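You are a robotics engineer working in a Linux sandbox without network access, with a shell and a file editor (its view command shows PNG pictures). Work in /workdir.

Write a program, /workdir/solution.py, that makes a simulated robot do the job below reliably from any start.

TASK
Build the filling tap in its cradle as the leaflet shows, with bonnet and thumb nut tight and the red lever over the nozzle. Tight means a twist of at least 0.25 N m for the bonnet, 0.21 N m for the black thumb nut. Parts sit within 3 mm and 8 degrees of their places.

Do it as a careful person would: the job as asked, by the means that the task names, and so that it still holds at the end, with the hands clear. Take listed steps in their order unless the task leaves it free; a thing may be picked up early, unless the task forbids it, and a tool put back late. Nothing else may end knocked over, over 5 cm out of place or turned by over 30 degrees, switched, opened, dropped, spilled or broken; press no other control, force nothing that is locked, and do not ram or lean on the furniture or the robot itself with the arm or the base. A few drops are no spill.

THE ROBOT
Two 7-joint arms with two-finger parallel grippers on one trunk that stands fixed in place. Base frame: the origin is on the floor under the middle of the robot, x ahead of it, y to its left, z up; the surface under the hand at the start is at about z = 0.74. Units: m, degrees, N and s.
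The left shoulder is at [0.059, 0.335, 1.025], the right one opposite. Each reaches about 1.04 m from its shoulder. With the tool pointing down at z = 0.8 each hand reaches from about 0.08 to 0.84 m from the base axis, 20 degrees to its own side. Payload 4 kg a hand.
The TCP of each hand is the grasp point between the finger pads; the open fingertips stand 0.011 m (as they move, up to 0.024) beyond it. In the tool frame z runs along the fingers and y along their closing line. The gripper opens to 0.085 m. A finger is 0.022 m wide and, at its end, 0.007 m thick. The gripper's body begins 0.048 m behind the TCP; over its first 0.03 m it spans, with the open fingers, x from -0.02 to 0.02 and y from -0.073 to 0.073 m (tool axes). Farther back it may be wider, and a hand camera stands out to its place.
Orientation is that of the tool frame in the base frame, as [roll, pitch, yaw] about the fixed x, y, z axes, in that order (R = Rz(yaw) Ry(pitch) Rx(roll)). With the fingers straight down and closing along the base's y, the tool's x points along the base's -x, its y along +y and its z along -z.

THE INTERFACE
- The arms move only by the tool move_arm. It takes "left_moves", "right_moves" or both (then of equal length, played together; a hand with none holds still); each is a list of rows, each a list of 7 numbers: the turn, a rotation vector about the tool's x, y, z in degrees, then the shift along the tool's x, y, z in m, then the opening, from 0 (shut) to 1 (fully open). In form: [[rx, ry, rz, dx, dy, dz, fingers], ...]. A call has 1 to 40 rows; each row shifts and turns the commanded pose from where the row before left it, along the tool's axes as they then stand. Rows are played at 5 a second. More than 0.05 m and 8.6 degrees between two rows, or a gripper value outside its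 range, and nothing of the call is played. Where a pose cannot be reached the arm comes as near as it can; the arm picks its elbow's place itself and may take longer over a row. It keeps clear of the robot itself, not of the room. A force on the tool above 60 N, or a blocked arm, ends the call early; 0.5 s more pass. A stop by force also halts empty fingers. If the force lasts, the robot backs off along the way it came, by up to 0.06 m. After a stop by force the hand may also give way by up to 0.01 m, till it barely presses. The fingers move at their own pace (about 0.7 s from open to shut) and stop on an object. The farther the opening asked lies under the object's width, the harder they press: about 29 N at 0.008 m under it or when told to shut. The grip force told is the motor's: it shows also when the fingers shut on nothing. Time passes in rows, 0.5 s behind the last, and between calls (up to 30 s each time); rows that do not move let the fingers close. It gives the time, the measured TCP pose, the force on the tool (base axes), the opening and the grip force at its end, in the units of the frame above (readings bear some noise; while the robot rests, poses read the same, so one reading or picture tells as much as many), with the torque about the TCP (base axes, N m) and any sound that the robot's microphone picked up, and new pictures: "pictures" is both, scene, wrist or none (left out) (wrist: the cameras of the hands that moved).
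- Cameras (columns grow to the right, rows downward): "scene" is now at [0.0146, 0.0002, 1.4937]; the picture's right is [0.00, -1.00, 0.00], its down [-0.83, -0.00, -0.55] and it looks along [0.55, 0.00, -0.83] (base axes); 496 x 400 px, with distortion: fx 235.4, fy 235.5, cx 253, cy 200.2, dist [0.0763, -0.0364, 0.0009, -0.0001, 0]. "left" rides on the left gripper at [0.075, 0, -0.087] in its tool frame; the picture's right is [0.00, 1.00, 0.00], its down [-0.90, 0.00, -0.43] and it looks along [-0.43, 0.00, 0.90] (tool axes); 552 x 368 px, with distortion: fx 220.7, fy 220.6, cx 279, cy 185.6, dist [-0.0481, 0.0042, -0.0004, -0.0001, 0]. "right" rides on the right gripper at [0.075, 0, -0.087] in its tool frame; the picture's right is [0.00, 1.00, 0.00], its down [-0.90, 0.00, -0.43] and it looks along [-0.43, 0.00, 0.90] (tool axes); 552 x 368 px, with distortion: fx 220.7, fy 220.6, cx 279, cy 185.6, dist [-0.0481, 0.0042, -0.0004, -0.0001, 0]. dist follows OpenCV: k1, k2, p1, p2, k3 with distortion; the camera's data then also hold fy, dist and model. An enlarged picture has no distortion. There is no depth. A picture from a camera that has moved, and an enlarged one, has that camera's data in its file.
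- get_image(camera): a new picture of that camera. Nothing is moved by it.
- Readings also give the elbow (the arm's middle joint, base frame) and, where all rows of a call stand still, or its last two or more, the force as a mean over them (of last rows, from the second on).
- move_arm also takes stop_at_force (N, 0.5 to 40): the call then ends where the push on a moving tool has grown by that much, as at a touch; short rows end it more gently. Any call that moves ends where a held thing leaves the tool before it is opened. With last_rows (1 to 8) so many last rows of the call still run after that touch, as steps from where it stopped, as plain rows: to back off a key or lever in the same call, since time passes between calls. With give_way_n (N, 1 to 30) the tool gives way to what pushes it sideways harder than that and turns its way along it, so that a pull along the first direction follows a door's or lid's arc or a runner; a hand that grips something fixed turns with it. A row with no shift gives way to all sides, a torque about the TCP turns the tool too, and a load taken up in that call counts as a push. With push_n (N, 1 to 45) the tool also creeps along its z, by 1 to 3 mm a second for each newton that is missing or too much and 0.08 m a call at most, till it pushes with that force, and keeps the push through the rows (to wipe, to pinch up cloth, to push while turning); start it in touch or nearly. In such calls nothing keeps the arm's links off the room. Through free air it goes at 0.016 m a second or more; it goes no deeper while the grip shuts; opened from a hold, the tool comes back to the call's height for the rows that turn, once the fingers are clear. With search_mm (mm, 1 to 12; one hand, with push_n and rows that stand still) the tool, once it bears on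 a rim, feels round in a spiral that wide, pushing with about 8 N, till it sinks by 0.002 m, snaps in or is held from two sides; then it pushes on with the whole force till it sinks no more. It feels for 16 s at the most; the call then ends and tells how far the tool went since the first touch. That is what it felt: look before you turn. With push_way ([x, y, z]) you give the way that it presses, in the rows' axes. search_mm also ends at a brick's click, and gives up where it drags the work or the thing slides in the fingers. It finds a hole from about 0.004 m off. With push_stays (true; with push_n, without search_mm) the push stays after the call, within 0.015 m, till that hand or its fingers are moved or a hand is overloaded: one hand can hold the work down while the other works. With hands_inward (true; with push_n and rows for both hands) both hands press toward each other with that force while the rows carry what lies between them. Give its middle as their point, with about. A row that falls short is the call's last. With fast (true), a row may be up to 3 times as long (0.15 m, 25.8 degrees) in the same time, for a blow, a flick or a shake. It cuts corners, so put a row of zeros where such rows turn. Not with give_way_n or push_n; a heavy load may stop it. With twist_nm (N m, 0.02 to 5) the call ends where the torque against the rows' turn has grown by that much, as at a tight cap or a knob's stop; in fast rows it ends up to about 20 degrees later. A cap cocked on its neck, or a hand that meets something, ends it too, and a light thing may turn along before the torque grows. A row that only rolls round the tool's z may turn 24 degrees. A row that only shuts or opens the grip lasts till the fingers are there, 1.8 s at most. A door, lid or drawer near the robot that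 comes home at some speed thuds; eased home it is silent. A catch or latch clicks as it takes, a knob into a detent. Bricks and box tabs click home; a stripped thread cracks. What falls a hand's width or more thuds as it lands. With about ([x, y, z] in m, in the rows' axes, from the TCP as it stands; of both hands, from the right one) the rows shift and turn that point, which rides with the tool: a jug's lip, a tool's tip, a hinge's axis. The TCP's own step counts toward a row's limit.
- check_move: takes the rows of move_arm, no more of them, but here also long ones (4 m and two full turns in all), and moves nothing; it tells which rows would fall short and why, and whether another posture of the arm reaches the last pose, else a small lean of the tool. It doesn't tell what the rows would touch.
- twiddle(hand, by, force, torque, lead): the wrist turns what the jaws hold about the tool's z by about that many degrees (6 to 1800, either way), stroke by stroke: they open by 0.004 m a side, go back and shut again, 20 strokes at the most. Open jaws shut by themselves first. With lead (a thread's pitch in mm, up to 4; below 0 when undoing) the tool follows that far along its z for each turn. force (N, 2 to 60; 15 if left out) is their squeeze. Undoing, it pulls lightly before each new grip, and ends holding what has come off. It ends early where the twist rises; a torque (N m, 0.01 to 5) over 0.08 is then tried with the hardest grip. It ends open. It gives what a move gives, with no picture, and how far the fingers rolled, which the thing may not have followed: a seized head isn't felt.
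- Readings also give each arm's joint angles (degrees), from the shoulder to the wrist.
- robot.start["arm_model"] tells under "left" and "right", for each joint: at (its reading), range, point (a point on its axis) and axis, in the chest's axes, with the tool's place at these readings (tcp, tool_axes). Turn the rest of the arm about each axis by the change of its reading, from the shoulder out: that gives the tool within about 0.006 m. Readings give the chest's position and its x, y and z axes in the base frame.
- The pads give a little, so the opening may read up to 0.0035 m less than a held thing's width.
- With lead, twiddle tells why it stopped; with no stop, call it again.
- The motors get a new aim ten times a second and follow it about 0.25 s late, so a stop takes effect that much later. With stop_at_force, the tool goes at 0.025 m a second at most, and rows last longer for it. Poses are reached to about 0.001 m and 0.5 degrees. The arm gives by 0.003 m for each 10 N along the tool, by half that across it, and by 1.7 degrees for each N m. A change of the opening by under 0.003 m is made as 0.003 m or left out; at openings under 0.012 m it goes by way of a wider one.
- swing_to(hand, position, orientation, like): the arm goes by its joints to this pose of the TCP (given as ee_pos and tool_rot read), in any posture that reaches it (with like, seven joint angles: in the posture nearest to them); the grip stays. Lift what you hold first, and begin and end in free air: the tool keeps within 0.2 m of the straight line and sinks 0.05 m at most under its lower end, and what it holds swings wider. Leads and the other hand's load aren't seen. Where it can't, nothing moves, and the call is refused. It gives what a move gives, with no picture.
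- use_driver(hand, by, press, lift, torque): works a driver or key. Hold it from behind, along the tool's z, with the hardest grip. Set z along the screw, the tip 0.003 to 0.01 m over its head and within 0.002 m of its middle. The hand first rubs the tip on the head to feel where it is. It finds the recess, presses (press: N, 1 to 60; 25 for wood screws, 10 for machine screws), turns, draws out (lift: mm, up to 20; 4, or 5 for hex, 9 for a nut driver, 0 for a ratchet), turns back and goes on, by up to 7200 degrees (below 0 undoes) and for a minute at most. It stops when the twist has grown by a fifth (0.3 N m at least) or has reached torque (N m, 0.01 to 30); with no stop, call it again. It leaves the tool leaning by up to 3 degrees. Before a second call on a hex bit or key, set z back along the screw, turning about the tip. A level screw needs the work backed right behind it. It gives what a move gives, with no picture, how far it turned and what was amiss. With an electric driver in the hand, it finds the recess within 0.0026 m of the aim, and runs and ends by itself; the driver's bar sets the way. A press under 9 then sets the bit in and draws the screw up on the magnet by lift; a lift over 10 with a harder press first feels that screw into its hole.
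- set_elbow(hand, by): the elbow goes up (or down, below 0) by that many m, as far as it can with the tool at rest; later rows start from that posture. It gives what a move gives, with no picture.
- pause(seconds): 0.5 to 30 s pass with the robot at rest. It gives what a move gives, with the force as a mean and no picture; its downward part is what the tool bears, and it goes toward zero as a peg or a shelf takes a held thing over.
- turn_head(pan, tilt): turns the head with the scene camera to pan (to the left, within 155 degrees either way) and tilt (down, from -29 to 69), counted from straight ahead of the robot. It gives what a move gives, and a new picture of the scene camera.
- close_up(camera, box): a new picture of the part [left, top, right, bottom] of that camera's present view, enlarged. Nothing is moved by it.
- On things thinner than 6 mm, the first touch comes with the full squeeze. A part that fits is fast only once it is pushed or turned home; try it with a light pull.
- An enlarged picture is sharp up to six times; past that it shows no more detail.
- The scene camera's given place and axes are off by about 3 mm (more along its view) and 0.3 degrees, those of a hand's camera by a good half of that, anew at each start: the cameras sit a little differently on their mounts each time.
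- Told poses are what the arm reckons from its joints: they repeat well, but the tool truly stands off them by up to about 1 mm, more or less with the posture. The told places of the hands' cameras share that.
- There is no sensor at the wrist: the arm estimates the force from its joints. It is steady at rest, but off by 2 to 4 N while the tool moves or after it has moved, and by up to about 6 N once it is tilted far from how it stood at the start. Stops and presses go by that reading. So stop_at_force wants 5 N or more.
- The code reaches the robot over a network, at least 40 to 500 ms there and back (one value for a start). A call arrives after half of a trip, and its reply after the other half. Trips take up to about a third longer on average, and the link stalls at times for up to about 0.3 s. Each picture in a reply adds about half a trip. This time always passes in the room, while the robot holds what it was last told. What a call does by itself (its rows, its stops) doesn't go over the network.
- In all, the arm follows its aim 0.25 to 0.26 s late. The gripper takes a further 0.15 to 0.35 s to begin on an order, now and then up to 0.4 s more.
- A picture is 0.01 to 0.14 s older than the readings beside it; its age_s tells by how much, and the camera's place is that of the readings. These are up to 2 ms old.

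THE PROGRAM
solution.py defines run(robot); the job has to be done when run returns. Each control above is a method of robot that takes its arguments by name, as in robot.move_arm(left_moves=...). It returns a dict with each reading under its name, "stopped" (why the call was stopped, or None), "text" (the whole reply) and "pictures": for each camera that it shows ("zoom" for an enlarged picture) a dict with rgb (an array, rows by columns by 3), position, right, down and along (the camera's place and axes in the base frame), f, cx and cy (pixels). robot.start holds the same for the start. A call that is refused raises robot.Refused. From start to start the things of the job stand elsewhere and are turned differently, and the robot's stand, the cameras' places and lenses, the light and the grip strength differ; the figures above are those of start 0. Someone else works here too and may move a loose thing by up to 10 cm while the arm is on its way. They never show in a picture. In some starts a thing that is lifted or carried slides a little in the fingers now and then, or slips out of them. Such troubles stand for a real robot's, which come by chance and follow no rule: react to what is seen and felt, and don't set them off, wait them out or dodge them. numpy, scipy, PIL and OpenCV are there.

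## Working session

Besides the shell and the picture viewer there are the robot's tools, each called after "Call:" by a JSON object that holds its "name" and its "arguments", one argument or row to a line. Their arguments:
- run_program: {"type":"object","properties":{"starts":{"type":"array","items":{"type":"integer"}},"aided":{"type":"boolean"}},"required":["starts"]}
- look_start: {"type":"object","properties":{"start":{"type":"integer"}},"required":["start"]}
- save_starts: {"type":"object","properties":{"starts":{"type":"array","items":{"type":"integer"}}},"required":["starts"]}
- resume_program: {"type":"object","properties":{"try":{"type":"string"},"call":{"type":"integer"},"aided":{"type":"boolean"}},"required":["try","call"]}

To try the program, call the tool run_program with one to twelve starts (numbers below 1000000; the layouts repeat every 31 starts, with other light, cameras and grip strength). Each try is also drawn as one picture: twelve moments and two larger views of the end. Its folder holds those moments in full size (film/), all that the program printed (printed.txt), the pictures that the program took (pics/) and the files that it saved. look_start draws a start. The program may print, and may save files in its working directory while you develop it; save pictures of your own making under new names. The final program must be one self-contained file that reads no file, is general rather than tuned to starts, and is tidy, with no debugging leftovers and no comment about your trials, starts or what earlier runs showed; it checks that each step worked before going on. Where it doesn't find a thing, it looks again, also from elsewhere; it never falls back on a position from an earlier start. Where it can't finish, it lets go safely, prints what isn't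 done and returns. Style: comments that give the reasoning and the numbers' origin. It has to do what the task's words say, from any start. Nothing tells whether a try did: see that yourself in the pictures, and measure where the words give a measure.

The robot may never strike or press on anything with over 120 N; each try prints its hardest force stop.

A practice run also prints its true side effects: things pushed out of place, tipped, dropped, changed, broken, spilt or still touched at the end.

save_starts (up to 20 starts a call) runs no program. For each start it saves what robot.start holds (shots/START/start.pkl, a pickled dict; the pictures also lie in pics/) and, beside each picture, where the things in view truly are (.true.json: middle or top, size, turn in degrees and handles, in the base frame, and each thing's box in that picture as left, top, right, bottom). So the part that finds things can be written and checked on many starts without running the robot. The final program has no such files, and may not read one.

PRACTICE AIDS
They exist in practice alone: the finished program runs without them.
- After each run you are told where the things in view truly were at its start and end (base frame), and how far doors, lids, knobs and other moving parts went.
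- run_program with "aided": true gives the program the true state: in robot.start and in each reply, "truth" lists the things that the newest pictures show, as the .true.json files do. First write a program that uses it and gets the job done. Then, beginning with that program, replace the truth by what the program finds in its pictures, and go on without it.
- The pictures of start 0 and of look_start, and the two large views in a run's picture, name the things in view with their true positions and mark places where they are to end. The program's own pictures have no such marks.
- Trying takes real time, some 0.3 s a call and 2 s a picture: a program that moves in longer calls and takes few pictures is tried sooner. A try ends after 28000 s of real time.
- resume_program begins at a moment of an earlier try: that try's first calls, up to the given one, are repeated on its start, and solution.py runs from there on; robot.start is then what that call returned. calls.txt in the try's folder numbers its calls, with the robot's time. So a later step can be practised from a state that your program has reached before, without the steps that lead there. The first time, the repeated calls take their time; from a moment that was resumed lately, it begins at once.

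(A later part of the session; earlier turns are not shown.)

```bash
cd /workdir && cat src/3_*.py
```

```text
# ---------------------------------------------------------------------------- the parts

DOWN = pose(roll=180)       # a hand with the fingers straight down and its camera on the +x side
PAD = 11.                   # half the width of a finger
LEANS = np.array([0, 3, 6, 10, 14, 18, 22, 26, -3, -6, -10, -14, -18, -22, -26])
STEEP = np.r_[25:70:5, -65:-20:5]       # leans that leave room for a quarter turn to the other side


def fingertip(gap):
    """How far the fingertips stand beyond the TCP. They swing on links 57 mm long, which gives
    the told 11 mm when open and 24 mm when shut."""
    return np.sqrt(57.05 ** 2 - (gap / 2 - 5) ** 2) - 32.8


def grips(point, width, spins, leans=LEANS):
    """Poses of a hand whose fingertips come down to a point and no lower, for every spin about the
    vertical and every lean about the closing line. The more they lean, the nearer their low corner
    is to the point, so that the pads still cover a flat part."""
    spin, lean = grid(spins, leans).T
    aside = np.clip(.3 * lean, -10, 10)
    rise = (PAD - abs(aside)) * abs(np.sin(np.radians(lean)))
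    return (pose(point[0], point[1], point[2] + rise, spin) @ DOWN
            @ pose(pitch=lean) @ pose(aside, 0, -fingertip(width)))


def ring(outside, bore, height, colour, chamfer=0.):
    edges = [circle(radius, z) for radius in (outside, bore + chamfer) for z in (0, height)]
    if chamfer:
        edges += [circle(bore, chamfer), circle(bore, height - chamfer)]
    return Shape(edges, [barrel(outside, 0, height)], [tube(outside, 0, height, bore)],
                 colour, [circle((outside + bore) / 2, .8 * height)])


def seat_shape():
    """It stands on its rim, with its axis along x and its middle at the origin. Edge-on between the pads,
    only the two short ends of its tread tell its place, so they get many points."""
    upright = pose(pitch=90)
    tread = barrel(16, -1.8, 1.8, step=.3)
    return Shape([circle(radius, z, upright) for radius in (15.3, 9.8) for z in (-2.55, 2.55)],
                 [np.c_[carry(upright, tread[:, :3]), carry(upright, tread[:, 3:])]],
                 [placed(tube(15.4, -2.55, 2.55, 9.8), upright)], "blue", [circle(13, 0, upright)])


def ball_shape():
    """The stem's ball, with its middle as the origin. It is bored and flattened along x."""
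    face = sphere(17.1)
    return Shape([circle(9.6, side, pose(pitch=90)) for side in (-13.6, 13.6)], [face[abs(face[:, 0]) < 13.6]],
                 [lambda points: np.maximum(norm(points, axis=-1) - 17.1, abs(points[..., 0]) - 13.6),
                  tube(6.05, 0, 60), tube(4.1, 0, 79.8)])


BALL = ball_shape()


def stem_shape():
    """Under the ball is a spigot; over it are the shaft, a square 8 mm across and the thread."""
    square = ([rectangle((-4, 4), (-4, 4), z, 1) for z in (60, 66.6)]
              + [stroke((x, y, 60), (x, y, 66.6), step=1) for x in (-4, 4) for y in (-4, 4)])
    return Shape([BALL.edges, circle(6.05, 60), circle(3, 80.8)] + square,
                 [BALL.faces, barrel(4.8, -20.2, -17), barrel(6.05, 16, 60), barrel(4.1, 68, 79.8)],
                 [BALL.solid, tube(4.8, -20.2, 0), block((-4, 4), (-4, 4), (60, 66.6))],
                 "steel", [circle(7, 3), stroke((0, 0, 60), (0, 0, 80), step=3)])


def bonnet_shape():
    """A round flange under a hexagon whose flats face along x."""
    corners = carry(pose(yaw=np.arange(30, 400, 60)), np.array([[25.45, 0, 0]]))[:, 0]
    walls = [block((10.55, 22.05), (-12.7, 12.7), (0, 25), yaw) for yaw in range(0, 360, 60)]
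    return Shape([circle(30.05, 7.2), circle(10.55, 25), circle(6.45, 17),
                  stroke(*corners + [0, 0, 7.2]), stroke(*corners + [0, 0, 25])],
                 [], walls + [tube(30, 0, 7.2, 6.45), tube(20, 0, 17, 6.45)], "steel", [circle(17, 25)])


def lever_shape():
    """The square hole is at the origin and the red sleeve along +x."""
    return Shape([rectangle((-11.9, 12), (-11, 11), 8), rectangle((-4.3, 4.3), (-4.3, 4.3), 8, 1),
                  rectangle((40.3, 121), (-8.1, 8.1), 8.5, 4),
                  stroke((12, 8, 6), (40, 8, 6)), stroke((12, -8, 6), (40, -8, 6))],
                 [], [block((-12, 12), (-11, 11), (0, 7.9)), block((12, 121), (-8, 8), (0, 5.9))],
                 "red", [stroke((45, 0, 8), (118, 0, 8), step=4)])


class Stance:
    """A way for a part to rest on a floor at z = 0, and the grips that take it from there."""

    def __init__(self, width, hold, rest=np.eye(4), period=0, spins=(0,), leans=LEANS, drop=0.):
        self.width = width      # the fingers' gap when they hold it
        self.rest = rest        # its pose
        self.period = period    # the turn about the vertical after which it looks the same, 0 if round
        self.play = 12 if period else 0     # how far a fit may turn it from a first guess
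        self.drop = drop        # how high it is let go when it is stood up again, for the fingers' sake
        # In the part's own frame: the hand's poses, with the fingertips down to the hold, and the
        # turns that make no difference to it.
        self.grips = inv(rest) @ grips(hold, width, spins, leans)
        self.turns = inv(rest) @ pose(yaw=np.arange(0, 360, period or 15)) @ rest

    def headings(self, shape):
        """Its poses for a search: half a step moves no edge by more than about 4 mm."""
        step = min(np.degrees(8 / norm(carry(self.rest, shape.points)[:, :2], axis=1).max()), 22.5)
        return pose(yaw=span(0, self.period, step)[:-1] if self.period else [0]) @ self.rest


def on_its_side(width, height):
    """A ring that lies on its round face. Turned upright, it hangs over the pads' other corner."""
    return Stance(width, (0, 0, 2), pose(-height / 2, 0, width / 2, pitch=90), 180, leans=STEEP, drop=12)


@dataclass(eq=False)
class Part:
    """A part and how it is handled. Its frame has z up as it stands in the finished tap."""
    name: str
    shape: Shape
    home: np.ndarray        # its place in the finished tap, in the casting's frame
    upright: Stance
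    fallen: Stance = None
    drop: float = 0.        # how far above its home it is let go
    rolls: tuple = (0,)     # turns about its x that make no difference
    straddle: float = 14.   # the gap at which the fingertips can press on its top
    lean: float = 4.        # how far it may lean in the tap before the rest is on
    sure: float = CLUTTER   # the score that tells it from the bare tap, whose steel has many round edges
    rack: tuple = (np.inf, np.inf)      # where the board has a raised rest for it
    lead: float = 0.        # its thread's pitch
    tight: float = 0.       # the twist that it needs, in N m
    pace: float = 0.        # how far it is turned in a row
    where: np.ndarray = None    # its pose as last seen; None while it is lost or in a hand
    last: np.ndarray = None     # the point where it was last known to be
    built: bool = False

    def __post_init__(self):
        self.stance = self.upright
        self.foot = self.upright.rest[2, 3]
        self.top = self.shape.points[:, 2].max()
        self.hint = None, self.upright, CLUTTER     # while it is lost: the likeliest pose, its stance and score
        self.doubts = []                            # the stances and points where it only seemed to be
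        self.ways = (self.upright.turns[:, None] @ pose(roll=self.rolls)).reshape(-1, 4, 4)     # to put it in

    def points(self, where):
        return carry(where, self.shape.points)

    def lose(self):
        self.last, self.where, self.hint = self.where[:3, 3], None, (None, self.upright, CLUTTER)

    def doubt(self):
        self.lose()
        self.doubts.append((self.stance, self.last))

    def sighting(self, where, stance, score):
        """A sighting counts for less where one has come to nothing before."""
        doubts = sum(was is stance and norm(at - where[:3, 3]) < 15 for was, at in self.doubts)
        return where, stance, score - .15 * doubts


def make_parts():
    """The parts in the leaflet's order."""
    nut = Shape([circle(14.25, z) for z in (0, 13)] + [circle(4.3, z) for z in (0, 13)], [],
                [tube(14.2, 0, 13, 4.3)], "black", [circle(9, 13)])
    return [
        # A seat is let go with the fingertips just over the rim; a third of it is in its slot by then.
        *[Part("blue seat ring", seat_shape(), pose(side * 16.55, 0, 27),
               Stance(5.2, (0, 0, 21), pose(z=16), 180, (90,)),
               Stance(32, (0, 0, .3), pose(z=2.55, pitch=90), leans=STEEP, drop=7),
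               drop=26.3, rolls=range(-24, 25, 6), straddle=0, lean=20) for side in (-1, 1)],
        # Held by its square, the stem lines up with the pads, and so its bore with the pipe.
        # Fallen, it lies on its ball and its end.
        Part("ball stem", stem_shape(), pose(z=25.2), Stance(8, (0, 0, 82.2), pose(z=20.2), 180, (0, 90)),
             Stance(12.1, (41, 0, 1), pose(z=17.1, pitch=99.3) @ pose(yaw=90), 360, (0, 180), STEEP),
             straddle=0, sure=.45),
        # The soft gasket only stays round when it is held by its wall, and only stays in the fingers
        # when they reach past it. The inner finger's links meet the stem's end 24 mm before it is down.
        Part("red gasket", ring(30.05, 24.05, 4, "red"), pose(z=46.5),
             Stance(8.4, (0, 26, -2.5), spins=(0, 180), drop=3), drop=24, straddle=40, rack=(-189.5, 75)),
        # Its twist grows by 0.1 N m a degree once it is down, so it is turned slowly.
        Part("bonnet", bonnet_shape(), pose(z=50.3), Stance(44.1, (0, 0, 13), period=60, spins=(30,)),
             drop=5.7, straddle=26, sure=.42, lead=2, tight=.25, pace=3),
        Part("yellow packing", ring(9.85, 6.6, 10, "yellow", .8), pose(z=67.3),
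             Stance(19.7, (0, 0, 3)), on_its_side(19.7, 10), drop=6),
        Part("brown collar", ring(12.75, 6.55, 7, "brown", .8), pose(z=77),
             Stance(25.5, (0, 0, 1.2)), on_its_side(25.5, 7), drop=.5),
        # It goes on 2 degrees off the nozzle's line, away from the stop pin, which it would only just
        # clear. Its own weight tips it by 9 degrees, and the washer with it, till the nut is down.
        Part("red lever", lever_shape(), pose(z=85.2, yaw=2), Stance(22, (0, 0, 1.2), period=360, spins=(0, 180)),
             lean=12, rack=(102.5, -100)),
        # The washer is thin, so the fingers reach past it.
        Part("washer", ring(10.85, 4.45, 3, "steel"), pose(z=92.7), Stance(21.7, (0, 0, -2), drop=2.5),
             drop=5.5, lean=14, sure=.37, rack=(40.5, -100)),
        Part("black thumb nut", nut, pose(z=95.5), Stance(30, (0, 0, 3)), on_its_side(30, 13),
             drop=8.2, lean=8, lead=1.25, tight=.21, pace=10)]


RIM = 57.4          # the height of the bowl's rim
STEM_TOP = 106.     # the height of the stem's end, once it is in
BOARD = ((-254.5, 285.5), (-150, 130))
TABLE, RACK = -10., 8.      # the heights of the table and of the rests on the board
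SLOTS = ((-209.5, -94.5), (-154.5, -94.5))      # the seats' racks
RESTS = union([tube(7.7, 0, RACK, at=(40.5, -100))]      # the washer's post and the lever's rails
              + [block((x - 3, x + 3), (-114, -86), (0, RACK)) for x in (110, 210)])


def casting_shape():
    """The bowl's rim gives the casting's place; the two hexagons on its pipe and the outer walls
    of the two slots for the seats give its heading."""
    edges = [circle(34.65, RIM), circle(31.95, RIM)]
    for side in (-1, 1):
        section = [(-17.2, 37.1), (0, 47), (17.2, 37.1)]
        edges += [stroke((side * 38, y, z), (side * 60, y, z)) for y, z in section]
        edges += [stroke(*[(side * x, y, z) for y, z in section]) for x in (38, 60)]
        edges += [stroke((side * 19.9, -16, 46), (side * 19.9, 16, 46))]
    return Shape(edges, [], [tube(34.6, 0, RIM, 32)])


CASTING = casting_shape()
STEM_END = Shape([circle(2.95, STEM_TOP), circle(4, STEM_TOP - 1.4)], [barrel(4, 97, STEM_TOP - 1.4)],
                 [tube(2.95, 0, STEM_TOP), tube(4, 0, STEM_TOP - 1.4)])
SLOT = Shape([rectangle((-3.1, 3.1), (-16.2, 16.2), 10.5), rectangle((-7.8, 7.8), (-20, 20), 10.5)],
             [], [block((-7.8, 7.8), (-20, 20), (0, 10))])
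BOARD_EDGE = Shape([rectangle(*BOARD, 0, step=6)], [], [block(*BOARD, (TABLE, -1))])


def ground(points):
    return np.minimum(block(*BOARD, (TABLE, 0))(points), points[..., 2] - TABLE)


def walls(points):
    """The room's corner, on the left and at the back."""
    return np.minimum(points[..., 0] + 620, 385 - points[..., 1])


def leaflet(points):
    """It leans back from just behind the board."""
    x, y, z = np.moveaxis(points, -1, 0)
    return np.maximum((152 + .45 * z - y) / 1.1, abs(x - 40) - 220)


# What stands fixed, in the site's frame.
BOWL = bounded(union([tube(34.6, 0, RIM, 30.5), tube(31, 0, 46, 26)]
                     + [block((side * 20, side * 27), (-17, 17), (0, 46)) for side in (-1, 1)]), (0, 0), 35)
PIPE = bounded(union([block((side * 33, end), (-14, 14), (0, 41)) for side, end in ((-1, -83), (1, 116))]
                     + [block((side * 33, side * 60), (-17, 17), (0, 37)) for side in (-1, 1)]      # its hexagons
                     + [block((side * 37, side * 59), (-28, 28), (0, 32)) for side in (-1, 1)]),    # the cradle
               (16, 0), 101)
FIXTURES = [
    PIPE,
    bounded(tube(3, 0, 92.7, at=(54, -12.3)), (54, -12.3), 3),                                 # stop pin
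    bounded(union([block((-197 + side * 14, -197 + side * 17.5), (-36, 6), (0, 32)) for side in (-1, 1)]
                  + [block((-214, -180), (-15 + side * 17, -15 + side * 21), (0, 32)) for side in (-1, 1)]),
            (-197, -15), 28),                                                                  # stem's holder
    bounded(union([placed(SLOT.solid, pose(*slot)) for slot in SLOTS]), (-182, -94), 45),      # seats' racks
    bounded(union([block((-225, -154), (y - 2.5, y + 2.5), (0, RACK - .5)) for y in (56, 94)]),
            (-189.5, 75), 45),                                                                 # gasket's rails
    leaflet, walls]
```

```bash
cd /workdir && cat src/4_*.py
```

```text
# ---------------------------------------------------------------------------- the arms

SPARE_REACH = 6.        # an arm stretched further than this short of straight moves badly
SPARE_ANGLE = 15.       # nearer to the end of a joint's range, the elbow swings out instead
GIVE = 3.5              # the pads give by up to this much
STILL = [0.] * 6


def rolling(angle, pace):
    """Rows that roll a hand about its fingers, clockwise as seen from the wrist."""
    count = int(abs(angle) / pace) + 1
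    return [[0, 0, angle / count, 0, 0, 0]] * count + [STILL]


def hand_boxes(gap):
    """The hand as boxes (x, y and z ranges in the tool frame), the two pads first."""
    tip, inner = fingertip(gap), gap / 2
    fingers = [((-PAD, PAD), (inner, inner + 7), (tip - 38, tip)),           # pad
               ((-14, 14), (inner + 5, inner + 13), (tip - 30, tip - 9)),    # its backing
               ((-18, 18), (inner + 5, inner + 21), (tip - 40, tip - 24)),   # joint
               ((-20, 20), (inner + 1, min(inner + 42, 73)), (-48, tip - 40))]   # links
    boxes = [(xs, (side * ys[0], side * ys[1]), zs) for xs, ys, zs in fingers for side in (1, -1)]
    return boxes + [((-20, 20), (-73, 73), (-78, -48)),       # body, as told
                    ((-56, 56), (-46, 46), (-360, -78)),      # wrist
                    ((56, 97), (-17, 17), (-112, -76))]       # camera


def hand_points(gap):
    """Points all over the outside of the hand, closer together toward the fingertips."""
    points = []
    for ranges in hand_boxes(gap):
        low, high = np.sort(ranges).T
        step = 4 if high[2] > -10 else 10 if low[2] > -200 else 15
        cloud = grid(*[span(a, b, step) for a, b in zip(low, high)])
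        points.append(cloud[((cloud == low) | (cloud == high)).any(1)])
    return np.vstack(points)


class Arm:
    """One arm with its hand and camera."""

    def __init__(self, robot, side):
        self.robot, self.side = robot, side
        start = robot.start
        self.error = np.zeros(3)        # the hand's true less its told place, in the base's axes
        self.read(start)
        self.opening = self.gap
        model = start["arm_model"][side]
        joints = 1000 * np.array(model["point"])
        self.shoulder = (np.array(start["chest axes"]).T @ [*joints[0, :2], joints[1, 2]]
                         + 1000 * np.array(start["chest position"]))
        self.upper = norm(joints[3] - joints[1])
        self.fore = norm(joints[5] - joints[3])
        self.hand = norm(1000 * np.array(model["tcp"]) - joints[5])
        self.reach = self.upper + self.fore - SPARE_REACH
        self.mirror = np.sign(model["axis"][0][2])    # the two arms count their joints oppositely
        self.lens = start["pictures"][side]
        self.mount = inv(self.pose) @ camera_pose(self.lens)
        self.camera_error = np.zeros(3)               # true less told place, in the tool's axes
        self.limits = np.array(model["range"])[:, 1] - SPARE_ANGLE
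        self.load = None        # the part in the fingers
        self.held = None        # and its pose in the tool's frame

    def read(self, reply):
        def value(name):
            return np.array(reply[f"{self.side}_{name}"], float)
        roll, pitch, yaw = value("tool_rot")
        self.pose = pose(*1000 * value("ee_pos") + self.error, yaw, pitch, roll)
        self.aim = self.pose        # the pose that the next rows will start from
        self.gap = 1000 * float(value("finger_gap"))
        self.force = value("force")
        self.twist = float(value("moment")[2])
        self.joints = value("joint angles")
        self.stopped = reply["stopped"]

    # Reach and posture

    def stretch(self, poses):
        """From the shoulder to the wrist."""
        return poses[..., :3, 3] - self.hand * poses[..., :3, 2] - self.shoulder

    def posture(self, poses):
        """The seven joint angles for these poses with the elbow straight above the arm's line."""
        line = self.stretch(poses)
        length = np.minimum(norm(line, axis=-1), self.upper + self.fore - 1)
        upper, fore = self.upper, self.fore
        lift = np.degrees(np.arctan2(line[..., 2], norm(line[..., :2], axis=-1))
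                          + np.arccos((upper ** 2 + length ** 2 - fore ** 2) / (2 * upper * length)))
        bend = np.degrees(np.arccos((length ** 2 - upper ** 2 - fore ** 2) / (2 * upper * fore)))
        wrist = inv(pose(yaw=bearing(line), pitch=90 - lift + bend)) @ poses
        return np.stack([self.mirror * bearing(line), 90 - lift, 0 * lift, bend,
                         -self.mirror * bearing(wrist[..., :3, 2]), tilt_of(wrist),
                         self.mirror * bearing(wrist[..., 2, :3])], -1)

    def strain(self, poses):
        """How awkward these poses are: leaning, a rolled wrist and a stretched arm all count."""
        length, joints = norm(self.stretch(poses), axis=-1), self.posture(poses)
        cost = (180 - tilt_of(poses)) / 3 + (joints[..., 6] / 70) ** 2 + np.maximum(length - self.reach + 30, 0) / 10
        bent = joints[..., 5] > 2 * SPARE_ANGLE     # a straight wrist has to spin round for small moves
        return np.where((length <= self.reach) & (abs(joints) < self.limits).all(-1) & bent, cost, np.inf)

    def roll(self, at):
        """How far the hand's camera is turned from outward, as the wrist's last joint has it."""
        return self.mirror * self.posture(at)[6]

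    def outward(self, point):
        """The bearing of a point from the shoulder. The wrist's roll is in the middle of its
        range when the hand's camera is on that side."""
        return float(bearing(point - self.shoulder))

    def within_reach(self, goal):
        """The pose, leaned outward about the fingertips as little as needed: that brings the wrist nearer."""
        axis = unit(np.cross(goal[:3, 3] - self.shoulder, [0, 0, 1]))
        for _ in range(120):
            if norm(self.stretch(goal)) <= self.reach:
                break
            goal = turned(goal @ pose(z=20), .5 * axis) @ pose(z=-20)
        return goal

    def line(self, start, end, step=40.):
        """Poses from start to end, a row apart. The turn is split into a heading and a lean, and
        the heading goes the way round that the wrist's range allows."""
        def split(at):
            axis = np.cross([0, 0, -1], at[:3, 2])
            lean = unit(axis) * (180 - tilt_of(at))
            roll = self.roll(at) + self.outward(at[:3, 3])
            return np.r_[at[:3, 3], roll + wrap(yaw_of(turned(at, -lean)) - roll), lean]
        first, last = split(start), split(end)
        change = last - first
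        count = int(max(norm(change[:3]) / step, (abs(change[3]) + norm(change[4:])) / 8)) + 1
        return [self.within_reach(turned(pose(*values[:4]) @ DOWN, values[4:]))
                for values in np.linspace(first, last, count + 1)[1:]]

    # Moving

    def play(self, rows, **options):
        """Plays rows of turn and shift. True if nothing stopped them."""
        rows = [[*map(float, row[:3]), *(float(v) / 1000 for v in row[3:]),
                 float(np.clip(self.opening / 85, 0, 1))] for row in rows]
        for first in range(0, len(rows), 40):
            self.read(self.robot.move_arm(**{f"{self.side}_moves": rows[first:first + 40]}, **options))
            if self.has_lost_load():
                raise Trouble("it slipped out of the fingers")
            if self.stopped:
                return False
        return True

    def follow(self, path, **options):
        """Goes through these poses. The hand comes to rest some 0.5 mm off its aim, another way
        each time, so only a third of that is made good in the next move; more would hunt."""
        rows = []
        for start, end in zip([self.aim] + path, path):
            turn, shift = difference(start, end)
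            parts = int(max(norm(turn) / 8.5, norm(shift) / 49)) + 1    # the limits of a row
            for part in range(parts):
                done = Rotation.from_rotvec(turn * part / parts, degrees=True)
                rows.append([*turn / parts, *done.inv().apply(shift / parts)])
        arrived = self.play(rows + [STILL], **options)    # the still row lets the arm catch up
        turn, shift = difference(path[-1], self.pose)
        if arrived and norm(shift) < 1.6 and norm(turn) < 1:
            self.aim = path[-1] @ turned(pose(*shift / 3), turn / 3)
        return arrived

    def travel(self, path):
        """Goes through free air."""
        if not self.follow(path):
            raise Trouble(f"the {self.side} arm {self.stopped}")

    def move(self, goal, step=40., **options):
        return self.follow(self.line(self.aim, goal, step), **options)

    def feel(self, goal, force=10.):
        """Goes gently down toward a pose, and gives the height that is left where it meets something.
        The force reading wanders, so a stop only counts when a second try gets no further."""
        for _ in range(4):
            before = self.pose[2, 3]
            arrived = self.move(goal, step=5, stop_at_force=force)
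            left = self.pose[2, 3] - goal[2, 3]
            if arrived and left > 1.6:      # it bears on something, too lightly for a stop: ease off
                self.aim = goal
                self.follow([raised(goal, left)])
            if arrived or left < 1.2 or before - self.pose[2, 3] < 1.5:
                break
        return left

    def push(self, rows, force, **options):
        """Plays rows while the hand presses straight down."""
        return self.play(rows, push_n=force, push_way=(-self.pose[2, :3]).tolist(), **options)

    def ease(self, force):
        """Ends a push. One that was not stopped leaves the arm's aim 0.75 mm per newton under the hand."""
        if not self.stopped:
            self.follow([raised(self.pose, .75 * force)])

    def set_fingers(self, gap):
        self.opening = gap
        self.follow([self.aim])

    def has_lost_load(self):
        return self.load is not None and self.gap < self.load.stance.width - GIVE

    def release(self, spare):
        """Under 12 mm the fingers would go by way of a wider gap."""
        self.set_fingers(max(self.load.stance.width + spare, 13.5))
        self.load = None

    def swing(self, goal):
        """Goes through free air by the joints, and ends with the elbow up."""
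        self.read(self.robot.swing_to(
            hand=self.side, position=(goal[:3, 3] / 1000).tolist(), like=self.posture(goal).tolist(),
            orientation=Rotation.from_matrix(goal[:3, :3]).as_euler("xyz", degrees=True).tolist()))

    # Seeing

    def screens(self, at):
        """What the hand itself puts in its camera's way, in a given pose."""
        fingers = placed(union([block(*ranges) for ranges in hand_boxes(self.gap)[:8]]), at)
        return [fingers, placed(self.load.shape.solid, at @ self.held)] if self.load else [fingers]

    def look(self, points, margin, solids=()):
        """An enlarged picture of these points; the solids may stand in the way."""
        picture = close_up(self.robot, self.side, self.lens, self.pose @ self.mount, points, margin)
        error = self.error + self.pose[:3, :3] @ self.camera_error
        return View(picture, error, self.screens(self.pose) + list(solids))
```

```bash
cd /workdir && sed -n 1,370p src/5_job.py
```

```text
# ---------------------------------------------------------------------------- the job

TABLE_GUESS = 740.      # as told; each hand feels for the true height
SAFE = 123.             # whatever travels stays this far above the board: 6 mm over the unscrewed nut
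SPARE_GAP = 8.          # the fingers come down 4 mm clear of a part on each side
TRIES = 8               # for each part
HAND = hand_points(0)


def best(found):
    """Of entries that end with a score, the one with the highest."""
    return max(found, key=lambda entry: entry[-1])


def find_bore(views, where):
    """The stem looks the same after a quarter turn but for its ball, so that alone decides."""
    return max(where @ pose(yaw=[0, 90]), key=lambda turn: fit(views, BALL, turn, (1.5, 1.5, 3, 0, 0, 0))[1])


@dataclass
class Place:
    """Where a part is to be let go."""
    frame: np.ndarray       # the pose of what takes it
    goals: np.ndarray       # the part's poses in that frame; any of them will do
    rise: float             # how far over the goal its way in begins
    solids: list            # what the hand has to keep clear of there
    landmark: Shape = None  # what shows the frame in a picture


class Job:
    def __init__(self, robot):
        self.robot = robot
        self.arms = [Arm(robot, side) for side in ("right", "left")]
        self.active = None      # the arm that is out over the board; the other one is parked
        self.parts = make_parts()
        self.seats, self.stem, self.bonnet, self.lever = self.parts[:2], self.parts[2], self.parts[4], self.parts[7]
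        self.site = None
        self.casting = None     # it has a degree and a millimetre or two of play in its cradle
        self.lens = None        # the scene camera's data, as the head stands
        self.scene_error = np.zeros(3)

    # The room as it is known

    def on_site(self, x, y, z=0.):
        return (self.site @ [x, y, z, 1])[:3]

    def loose(self):
        return [part for part in self.parts if not part.built and all(part is not arm.load for arm in self.arms)]

    @staticmethod
    def bodies(parts, but=None):
        return [bounded(placed(part.shape.solid, part.where), part.where[:2, 3], part.shape.radius)
                for part in parts if part.where is not None and part is not but]

    def round_tap(self, but=None):
        """The solids that stand round the tap, which a hand at work on it has to miss."""
        return [placed(solid, self.site) for solid in FIXTURES] + self.bodies(self.loose(), but)

    def solids(self, but=None):
        return [placed(solid, self.site) for solid in FIXTURES + [BOWL]] + self.bodies(self.parts, but)

    def floor(self, points, part):
        """The height in the site's frame of what a part would rest on at these points."""
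        flat = carry(inv(self.site), points)[:, :2]
        low, high = np.transpose(BOARD)
        on_board = ((low - 5 < flat) & (flat < high + 5)).all(1)      # it may overhang, and be seen 5 mm off
        return np.where(norm(flat - part.rack, axis=1) < 15, RACK, np.where(on_board, 0., TABLE))

    def clearance(self, hand, cloud, solids):
        """How near a hand comes to things when it is lowered straight into this pose. Only the
        fingers' ends may touch the ground."""
        points = carry(hand, cloud)
        over_ground = placed(ground, self.site)(points[cloud[:, 2] < 0]).min()
        points = np.vstack([points + [0, 0, rise] for rise in range(0, 100, 12)])
        low = points[:, 2] < self.site[2, 3] + SAFE
        low[:len(cloud)] = True
        return min(over_ground, union(solids)(points[low]).min())

    def plan(self, stages, gap, arms=None):
        """Chooses among ways to do something. Each stage gives the hand's poses, as a table with a
        cell for each way, and the solids to keep clear of. Gives the arm and its pose at each stage."""
        cloud = hand_points(gap)
        tables = np.broadcast_arrays(*[poses for poses, _ in stages])
        ways = []
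        for arm in arms or self.arms:
            costs = sum(arm.strain(poses) for poses, _ in stages) + 4 * (arm is not self.active)
            ways += [(costs[cell], arm, cell) for cell in zip(*np.nonzero(np.isfinite(costs)))]
        known, least, choice = {}, np.inf, None
        for cost, arm, cell in sorted(ways, key=lambda way: way[0]):
            for table, (_, solids) in zip(tables, stages):
                if solids and cost < least:
                    key = table[cell].tobytes()
                    if key not in known:
                        known[key] = self.clearance(table[cell], cloud, solids)
                    # Under 2 mm is within the errors of sight and arm; over 10 mm is ample.
                    cost += np.inf if known[key] < 2 else 1.5 * max(10 - known[key], 0)
            if cost < least:
                least, choice = cost, (arm, [table[cell].copy() for table in tables])
        if choice is None:
            raise Blocked("no hand can get at it")
        return choice

    # Getting about

    def height(self, arm, at):
        """How high over the board the lowest point of the hand and its load is in this pose."""
        points = np.vstack([HAND, arm.load.points(arm.held)]) if arm.load else HAND
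        return carry(at, points)[:, 2].min() - self.site[2, 3]

    def overhead(self, arm, at):
        return raised(at, max(SAFE - self.height(arm, at), 0))

    def go_over(self, arm, goal, gap=None):
        """Straight up to the safe height, then across to above the goal. The fingers only take up a
        new gap once they are clear."""
        if self.height(arm, arm.aim) < SAFE - 3:
            arm.travel(arm.line(arm.aim, self.overhead(arm, arm.aim), step=15))
        if gap is not None:
            arm.opening = gap
        path = arm.line(arm.aim, self.overhead(arm, goal))
        arm.travel([arm.within_reach(self.overhead(arm, at)) for at in path])

    def hover(self, arm, point, roll, gap=None):
        """Takes the empty hand over a point, with its camera turned this far from outward."""
        self.go_over(arm, pose(*point, arm.outward(point) + roll) @ DOWN @ pose(x=-15), gap)

    @staticmethod
    def parked(arm):
        """High and to the side: out of the other arm's way and of the head's view of the board."""
        side = np.sign(arm.shoulder[1])
        return pose(340, side * 420, 1030, side * 15) @ DOWN

    def use(self, arm):
        """Makes this arm the one that works; with None, both are parked."""
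        if self.active not in (None, arm):
            self.go_over(self.active, self.parked(self.active))
        self.active = arm
        return arm

    def nearest(self, point):
        return min(self.arms, key=lambda arm: norm(point - arm.shoulder))

    # Finding things

    def scene(self, point, radius):
        picture = close_up(self.robot, "scene", self.lens, camera_pose(self.lens), point, radius)
        return View(picture, self.scene_error)

    def find_board(self):
        """The green board gives the site but for a half turn, which the casting on it settles."""
        size, middle = np.ptp(BOARD, axis=1), np.mean(BOARD, axis=1)
        level = TABLE_GUESS - TABLE if self.site is None else self.site[2, 3]
        for pan, tilt in (0, 48), (25, 48), (-25, 48), (0, 30), (0, 65), (55, 48), (-55, 48), (0, 45):
            self.lens = self.robot.turn_head(pan=pan, tilt=tilt)["pictures"]["scene"]
            view = View(self.lens, self.scene_error)
            mask = cv2.morphologyEx(view.mask("green").astype(np.uint8), cv2.MORPH_OPEN, np.ones((3, 3)))
            for outline in cv2.findContours(mask, cv2.RETR_EXTERNAL, cv2.CHAIN_APPROX_NONE)[0]:
                points = view.on_level(outline[:, 0], level)[:, :2].astype(np.float32)
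                centre, sides, yaw = cv2.minAreaRect(points)
                if abs(np.sort(sides)[::-1] / size - 1).max() > .2:
                    continue
                whole, inner = self.scene([*centre, level], 250), self.scene([*centre, level], 100)
                rough = pose(*centre, level, yaw + 90 * (sides[0] < sides[1])) @ pose(*-middle)
                board, _ = fit([whole], BOARD_EDGE, rough, (20, 20, 0, 4, 0, 0))
                casting, score = best(fit([inner], CASTING, site, (6, 6, 0, 0, 0, 0))
                                      for site in (board, board @ pose(*2 * middle, yaw=180)))
                if score > SEEN:
                    return casting
        raise Trouble("the board with the casting is not to be seen")

    def follow_board(self, arm):
        """Looks whether someone has shifted the board with all that is on it, and follows it if so."""
        self.go_over(arm, self.parked(arm))
        site = self.find_board()
        turn, shift = difference(self.site, site)
        if norm(shift) > 5 or norm(turn) > 2:       # more than the head's camera errs
            motion = site @ inv(self.site)
            self.site, self.casting = site, motion @ self.casting
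            for part in self.parts:
                if part.where is not None:
                    part.where = motion @ part.where

    def calibrate(self, arm):
        """Finds the casting as this arm reckons, and how its camera really sits. The camera's error
        turns with the hand while the casting stays put, so looks from three sides part the two.
        A touch on the rim then parts the camera's error along its view from the board's height.
        The head's camera and the second arm are set right by the first arm."""
        self.use(arm)
        looks = []
        for roll in 100, 0, -100, 50, -50:
            if len(looks) < 3:
                self.hover(arm, self.on_site(0, 0, RIM), roll, 60)
                view = arm.look(carry(self.site, CASTING.points), 10)
                where, score = fit([view], CASTING, self.site, (11, 11, 10, 2.5, 0, 0))
                if score > SEEN:
                    looks.append((where, arm.pose))
        if len(looks) < 3:
            raise Trouble(f"the {arm.side} hand's camera does not show the casting")
        yaw = yaw_of(sum(where for where, _ in looks))

        def solve(level):
            factors = np.vstack([np.c_[np.eye(3, 2), -hand[:3, :3]] for _, hand in looks])
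            seen = np.concatenate([where[:3, 3] - [0, 0, level] for where, _ in looks])
            result = np.linalg.lstsq(factors, seen, rcond=None)[0]
            return pose(*result[:2], level, yaw), result[2:]

        casting, _ = solve(self.site[2, 3])
        # Open fingers would fold under the touch, so they are shut. The rim's radius is 33 mm.
        _, (touch,) = self.plan([(casting @ grips((-33, 0, RIM), 0, (90, 270)), self.round_tap())], 0, [arm])
        self.go_over(arm, touch, 0)
        rise = arm.feel(raised(touch, -20)) - 20
        if abs(rise) > 17:
            raise Trouble("the casting's rim is not to be felt where it was seen")
        casting, arm.camera_error = solve(casting[2, 3] + rise)
        if self.casting is None:
            self.scene_error = casting[:3, 3] - self.site[:3, 3]
            self.site, self.casting = pose(*self.scene_error) @ self.site, casting
        else:
            arm.error = self.casting[:3, 3] - casting[:3, 3]
            arm.aim = pose(*arm.error) @ arm.aim

    def sightings(self, view, part, stance):
        """The places where a picture seems to show a part in this stance, with their scores."""
        middles = [tube(7, -np.inf, np.inf, at=other.where[:2, 3]) for other in self.parts if other.where is not None]
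        taken = union(self.bodies(self.parts) + middles + [placed(solid, self.site) for solid in (BOWL, leaflet)])

        def allowed(points, rest):
            floor = rest[2, 3] - stance.rest[2, 3] - self.site[2, 3]
            result = abs(self.floor(points, part) - floor) < 1
            result[result] = taken(points[result] + [0, 0, 2]) > 5
            return result

        rests = np.vstack([self.site @ pose(z=floor) @ stance.headings(part.shape) for floor in (TABLE, 0, RACK)])
        tried = []
        for guess in scan(view, part.shape, rests, allowed):
            if len(tried) < 8 and sum(norm(guess[:3, 3] - other) < 8 for other in tried) < 3:
                tried.append(guess[:3, 3])
                where, score = fit([view], part.shape, guess, (3, 3, 0, stance.play, 0, 0))
                if view.shown(part.shape, where) > .5 and view.coloured(part.shape, where) > .4:
                    sighting = part.sighting(where, stance, score)
                    yield sighting
                    if sighting[-1] > .6:       # nothing else scores as high
                        return

    def search(self, views, needed=()):
        """Looks through pictures for the parts that are lost. The bright and big ones go first, so
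        that a hole or a shadow in them is not taken for a small grey one. Much clutter looks like a
        fallen part, so that stance is only tried for one that is needed and nowhere stands upright."""
        own_screens = [view.screens for view in views]
        lost = [part for part in self.loose() if part.where is None]
        for part in sorted(lost, key=lambda part: (part.shape.colour in GREY, -part.shape.radius)):
            stances = [part.upright, part.fallen] if part.fallen and part in needed else [part.upright]
            for stance in stances:
                if part.where is None:
                    for view, screens in zip(views, own_screens):
                        view.screens = screens + self.solids()
                        part.hint = best([part.hint, *self.sightings(view, part, stance)])
                    if part.hint[-1] > FOUND:
                        part.where, part.stance, _ = part.hint

    def look_round(self, point, needed):
        arm = self.use(self.nearest(point))
        self.hover(arm, np.r_[point[:2], self.site[2, 3] + 190], 0, 85)
        self.search([arm.look(point, 130)], needed)

    def search_tap(self, part):
        """Looks for a part that has dropped onto the tap, beside the stem. It may lie at any height
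        there, which only two pictures can tell."""
        tap = union([placed(solid, self.site) for solid in (PIPE, BOWL)]
                    + self.bodies([other for other in self.parts if other.built]))

        def allowed(points, _):
            feet = points - [0, 0, part.foot]
            return ((tap(feet) < .7 * min(part.shape.radius, 30)) & (tap(feet + [0, 0, 6]) > 0)
                    & (norm(points[:, :2] - self.site[:2, 3], axis=1) > 9))

        arm = self.use(self.nearest(self.site[:3, 3]))
        views = self.two_looks(arm, part, carry(self.site, grid((-80, 120), (-35, 35), [RIM])), (-50, 50), 85)
        rests = np.vstack([self.site @ pose(z=z) @ part.upright.headings(part.shape) for z in range(32, 100, 8)])
        for view in views:
            for guess in scan(view, part.shape, rests, allowed)[:12]:
                where, score = fit(views, part.shape, guess, (4, 4, 5, part.upright.play, 12, 12))
                if view.shown(part.shape, where) > .5 and view.coloured(part.shape, where) > .4:
                    part.hint = best([part.hint, part.sighting(where, part.upright, score)])
        if part.hint[-1] > FOUND:
            part.where, part.stance, _ = part.hint

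    def survey(self, needed):
        """Finds lost parts: where they were last and on the tap, then with the head's camera on the board
        and round it, then with a hand's camera all over, first behind the casting, where the head cannot see.
        Failing that, the likeliest place has to do till a close look tells."""
        def lost():
            return [part for part in needed if part.where is None]

        for part in lost():
            if part.last is not None:
                self.look_round(part.last, needed)
                if part.where is None:
                    self.search_tap(part)
        for places, radius in ([(-170, -10), (15, -10), (200, -10)], 150), \
                ([(-350, -60), (-120, -240), (160, -240), (380, -60)], 170):
            if lost():
                self.use(None)
                self.search([self.scene(self.on_site(*place), radius) for place in places], needed)
        for place in ((0, 80), (-170, 30), (190, 30), (0, -100), (-300, -80), (330, -80), (-130, -230), (160, -230),
                      (-300, 80), (330, 80)):
            if lost():
                self.look_round(self.on_site(*place), needed)
        for part in lost():
            part.where, part.stance, _ = part.hint

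    def two_looks(self, arm, part, points, rolls, gap=None):
        """Pictures of a part from two sides, which also tell its height."""
        views = []
        for roll in rolls:
            self.hover(arm, points.mean(0), np.clip(roll, -130, 130), gap)
            views.append(arm.look(points, 14, self.solids(but=part)))
        return views

    def inspect(self, part, arm, roll):
        """Takes a close look at a part, and makes sure of its neighbours too: someone may have moved
        things since they were seen."""
        play = part.stance.play
        views = self.two_looks(arm, part, part.points(part.where), (roll - np.copysign(75, roll), roll),
                               part.stance.width + SPARE_GAP)
        # From afar the standing stem looks much alike from all sides, so every heading gets a try.
        standing_stem = part.stance is self.stem.upright
        guesses = part.where @ pose(yaw=np.arange(0, 90, 22.5) if standing_stem else [0])
        where, _ = best(fit(views, part.shape, guess, (8, 8, 0, play, 0, 0)) for guess in guesses)
        where, score = refit(views, part.shape, where, (1, 1, 0, play / 2, 0, 0), (4, 4, 10, play / 2, 12, 12), 2.5)
        if score < SEEN:
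            part.doubt()
            self.follow_board(arm)
            raise Trouble("it is not where it was seen before")
        part.where = find_bore(views, where) if standing_stem else where

        wide = arm.look(where[:3, 3], 120)
        for other in self.loose():
            if other is not part and other.where is not None:
                wide.screens = arm.screens(arm.pose) + self.solids(but=other)
                if wide.shown(other.shape, other.where) > .7:
                    other.where, score = fit([wide], other.shape, other.where, (7, 7, 0, other.stance.play, 0, 0))
                    if score < CLUTTER:
                        other.lose()
        wide.screens = arm.screens(arm.pose)
        self.search([wide])

    # Places

    def place_in_tap(self, part):
        goals = raised(part.home, part.drop) @ part.ways
        mouth = STEM_TOP if self.stem.built else RIM
        rise = max(mouth + part.foot + 4 - goals[0, 2, 3], 0)
        return Place(self.casting, goals, rise, self.round_tap(but=part), CASTING)

    def free_spots(self, part, near):
        """Poses in the site's frame where a part can stand on the board, the best first: 45 mm from
        everything else will do, and then the nearer the better."""
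        x, y, yaw = grid(span(-235, 265, 20), span(-130, 110, 20), np.arange(0, 360, 15)).T
        spots = pose(x, y, 0, yaw) @ part.upright.rest
        points = carry(spots, part.shape.points[::len(part.shape.points) // 16])
        room = union(self.solids(but=part) + [placed(RESTS, self.site)])(carry(self.site, points)).min(1)
        low, high = np.transpose(BOARD)
        inside = ((low + 10 < points[..., :2]) & (points[..., :2] < high - 10)).all((1, 2))
        merit = np.minimum(room, 45) - .05 * norm((self.site @ spots)[:, :3, 3] - near, axis=1)
        return spots[inside][np.argsort(-merit[inside])[:96]]

    def place_aside(self, part):
```

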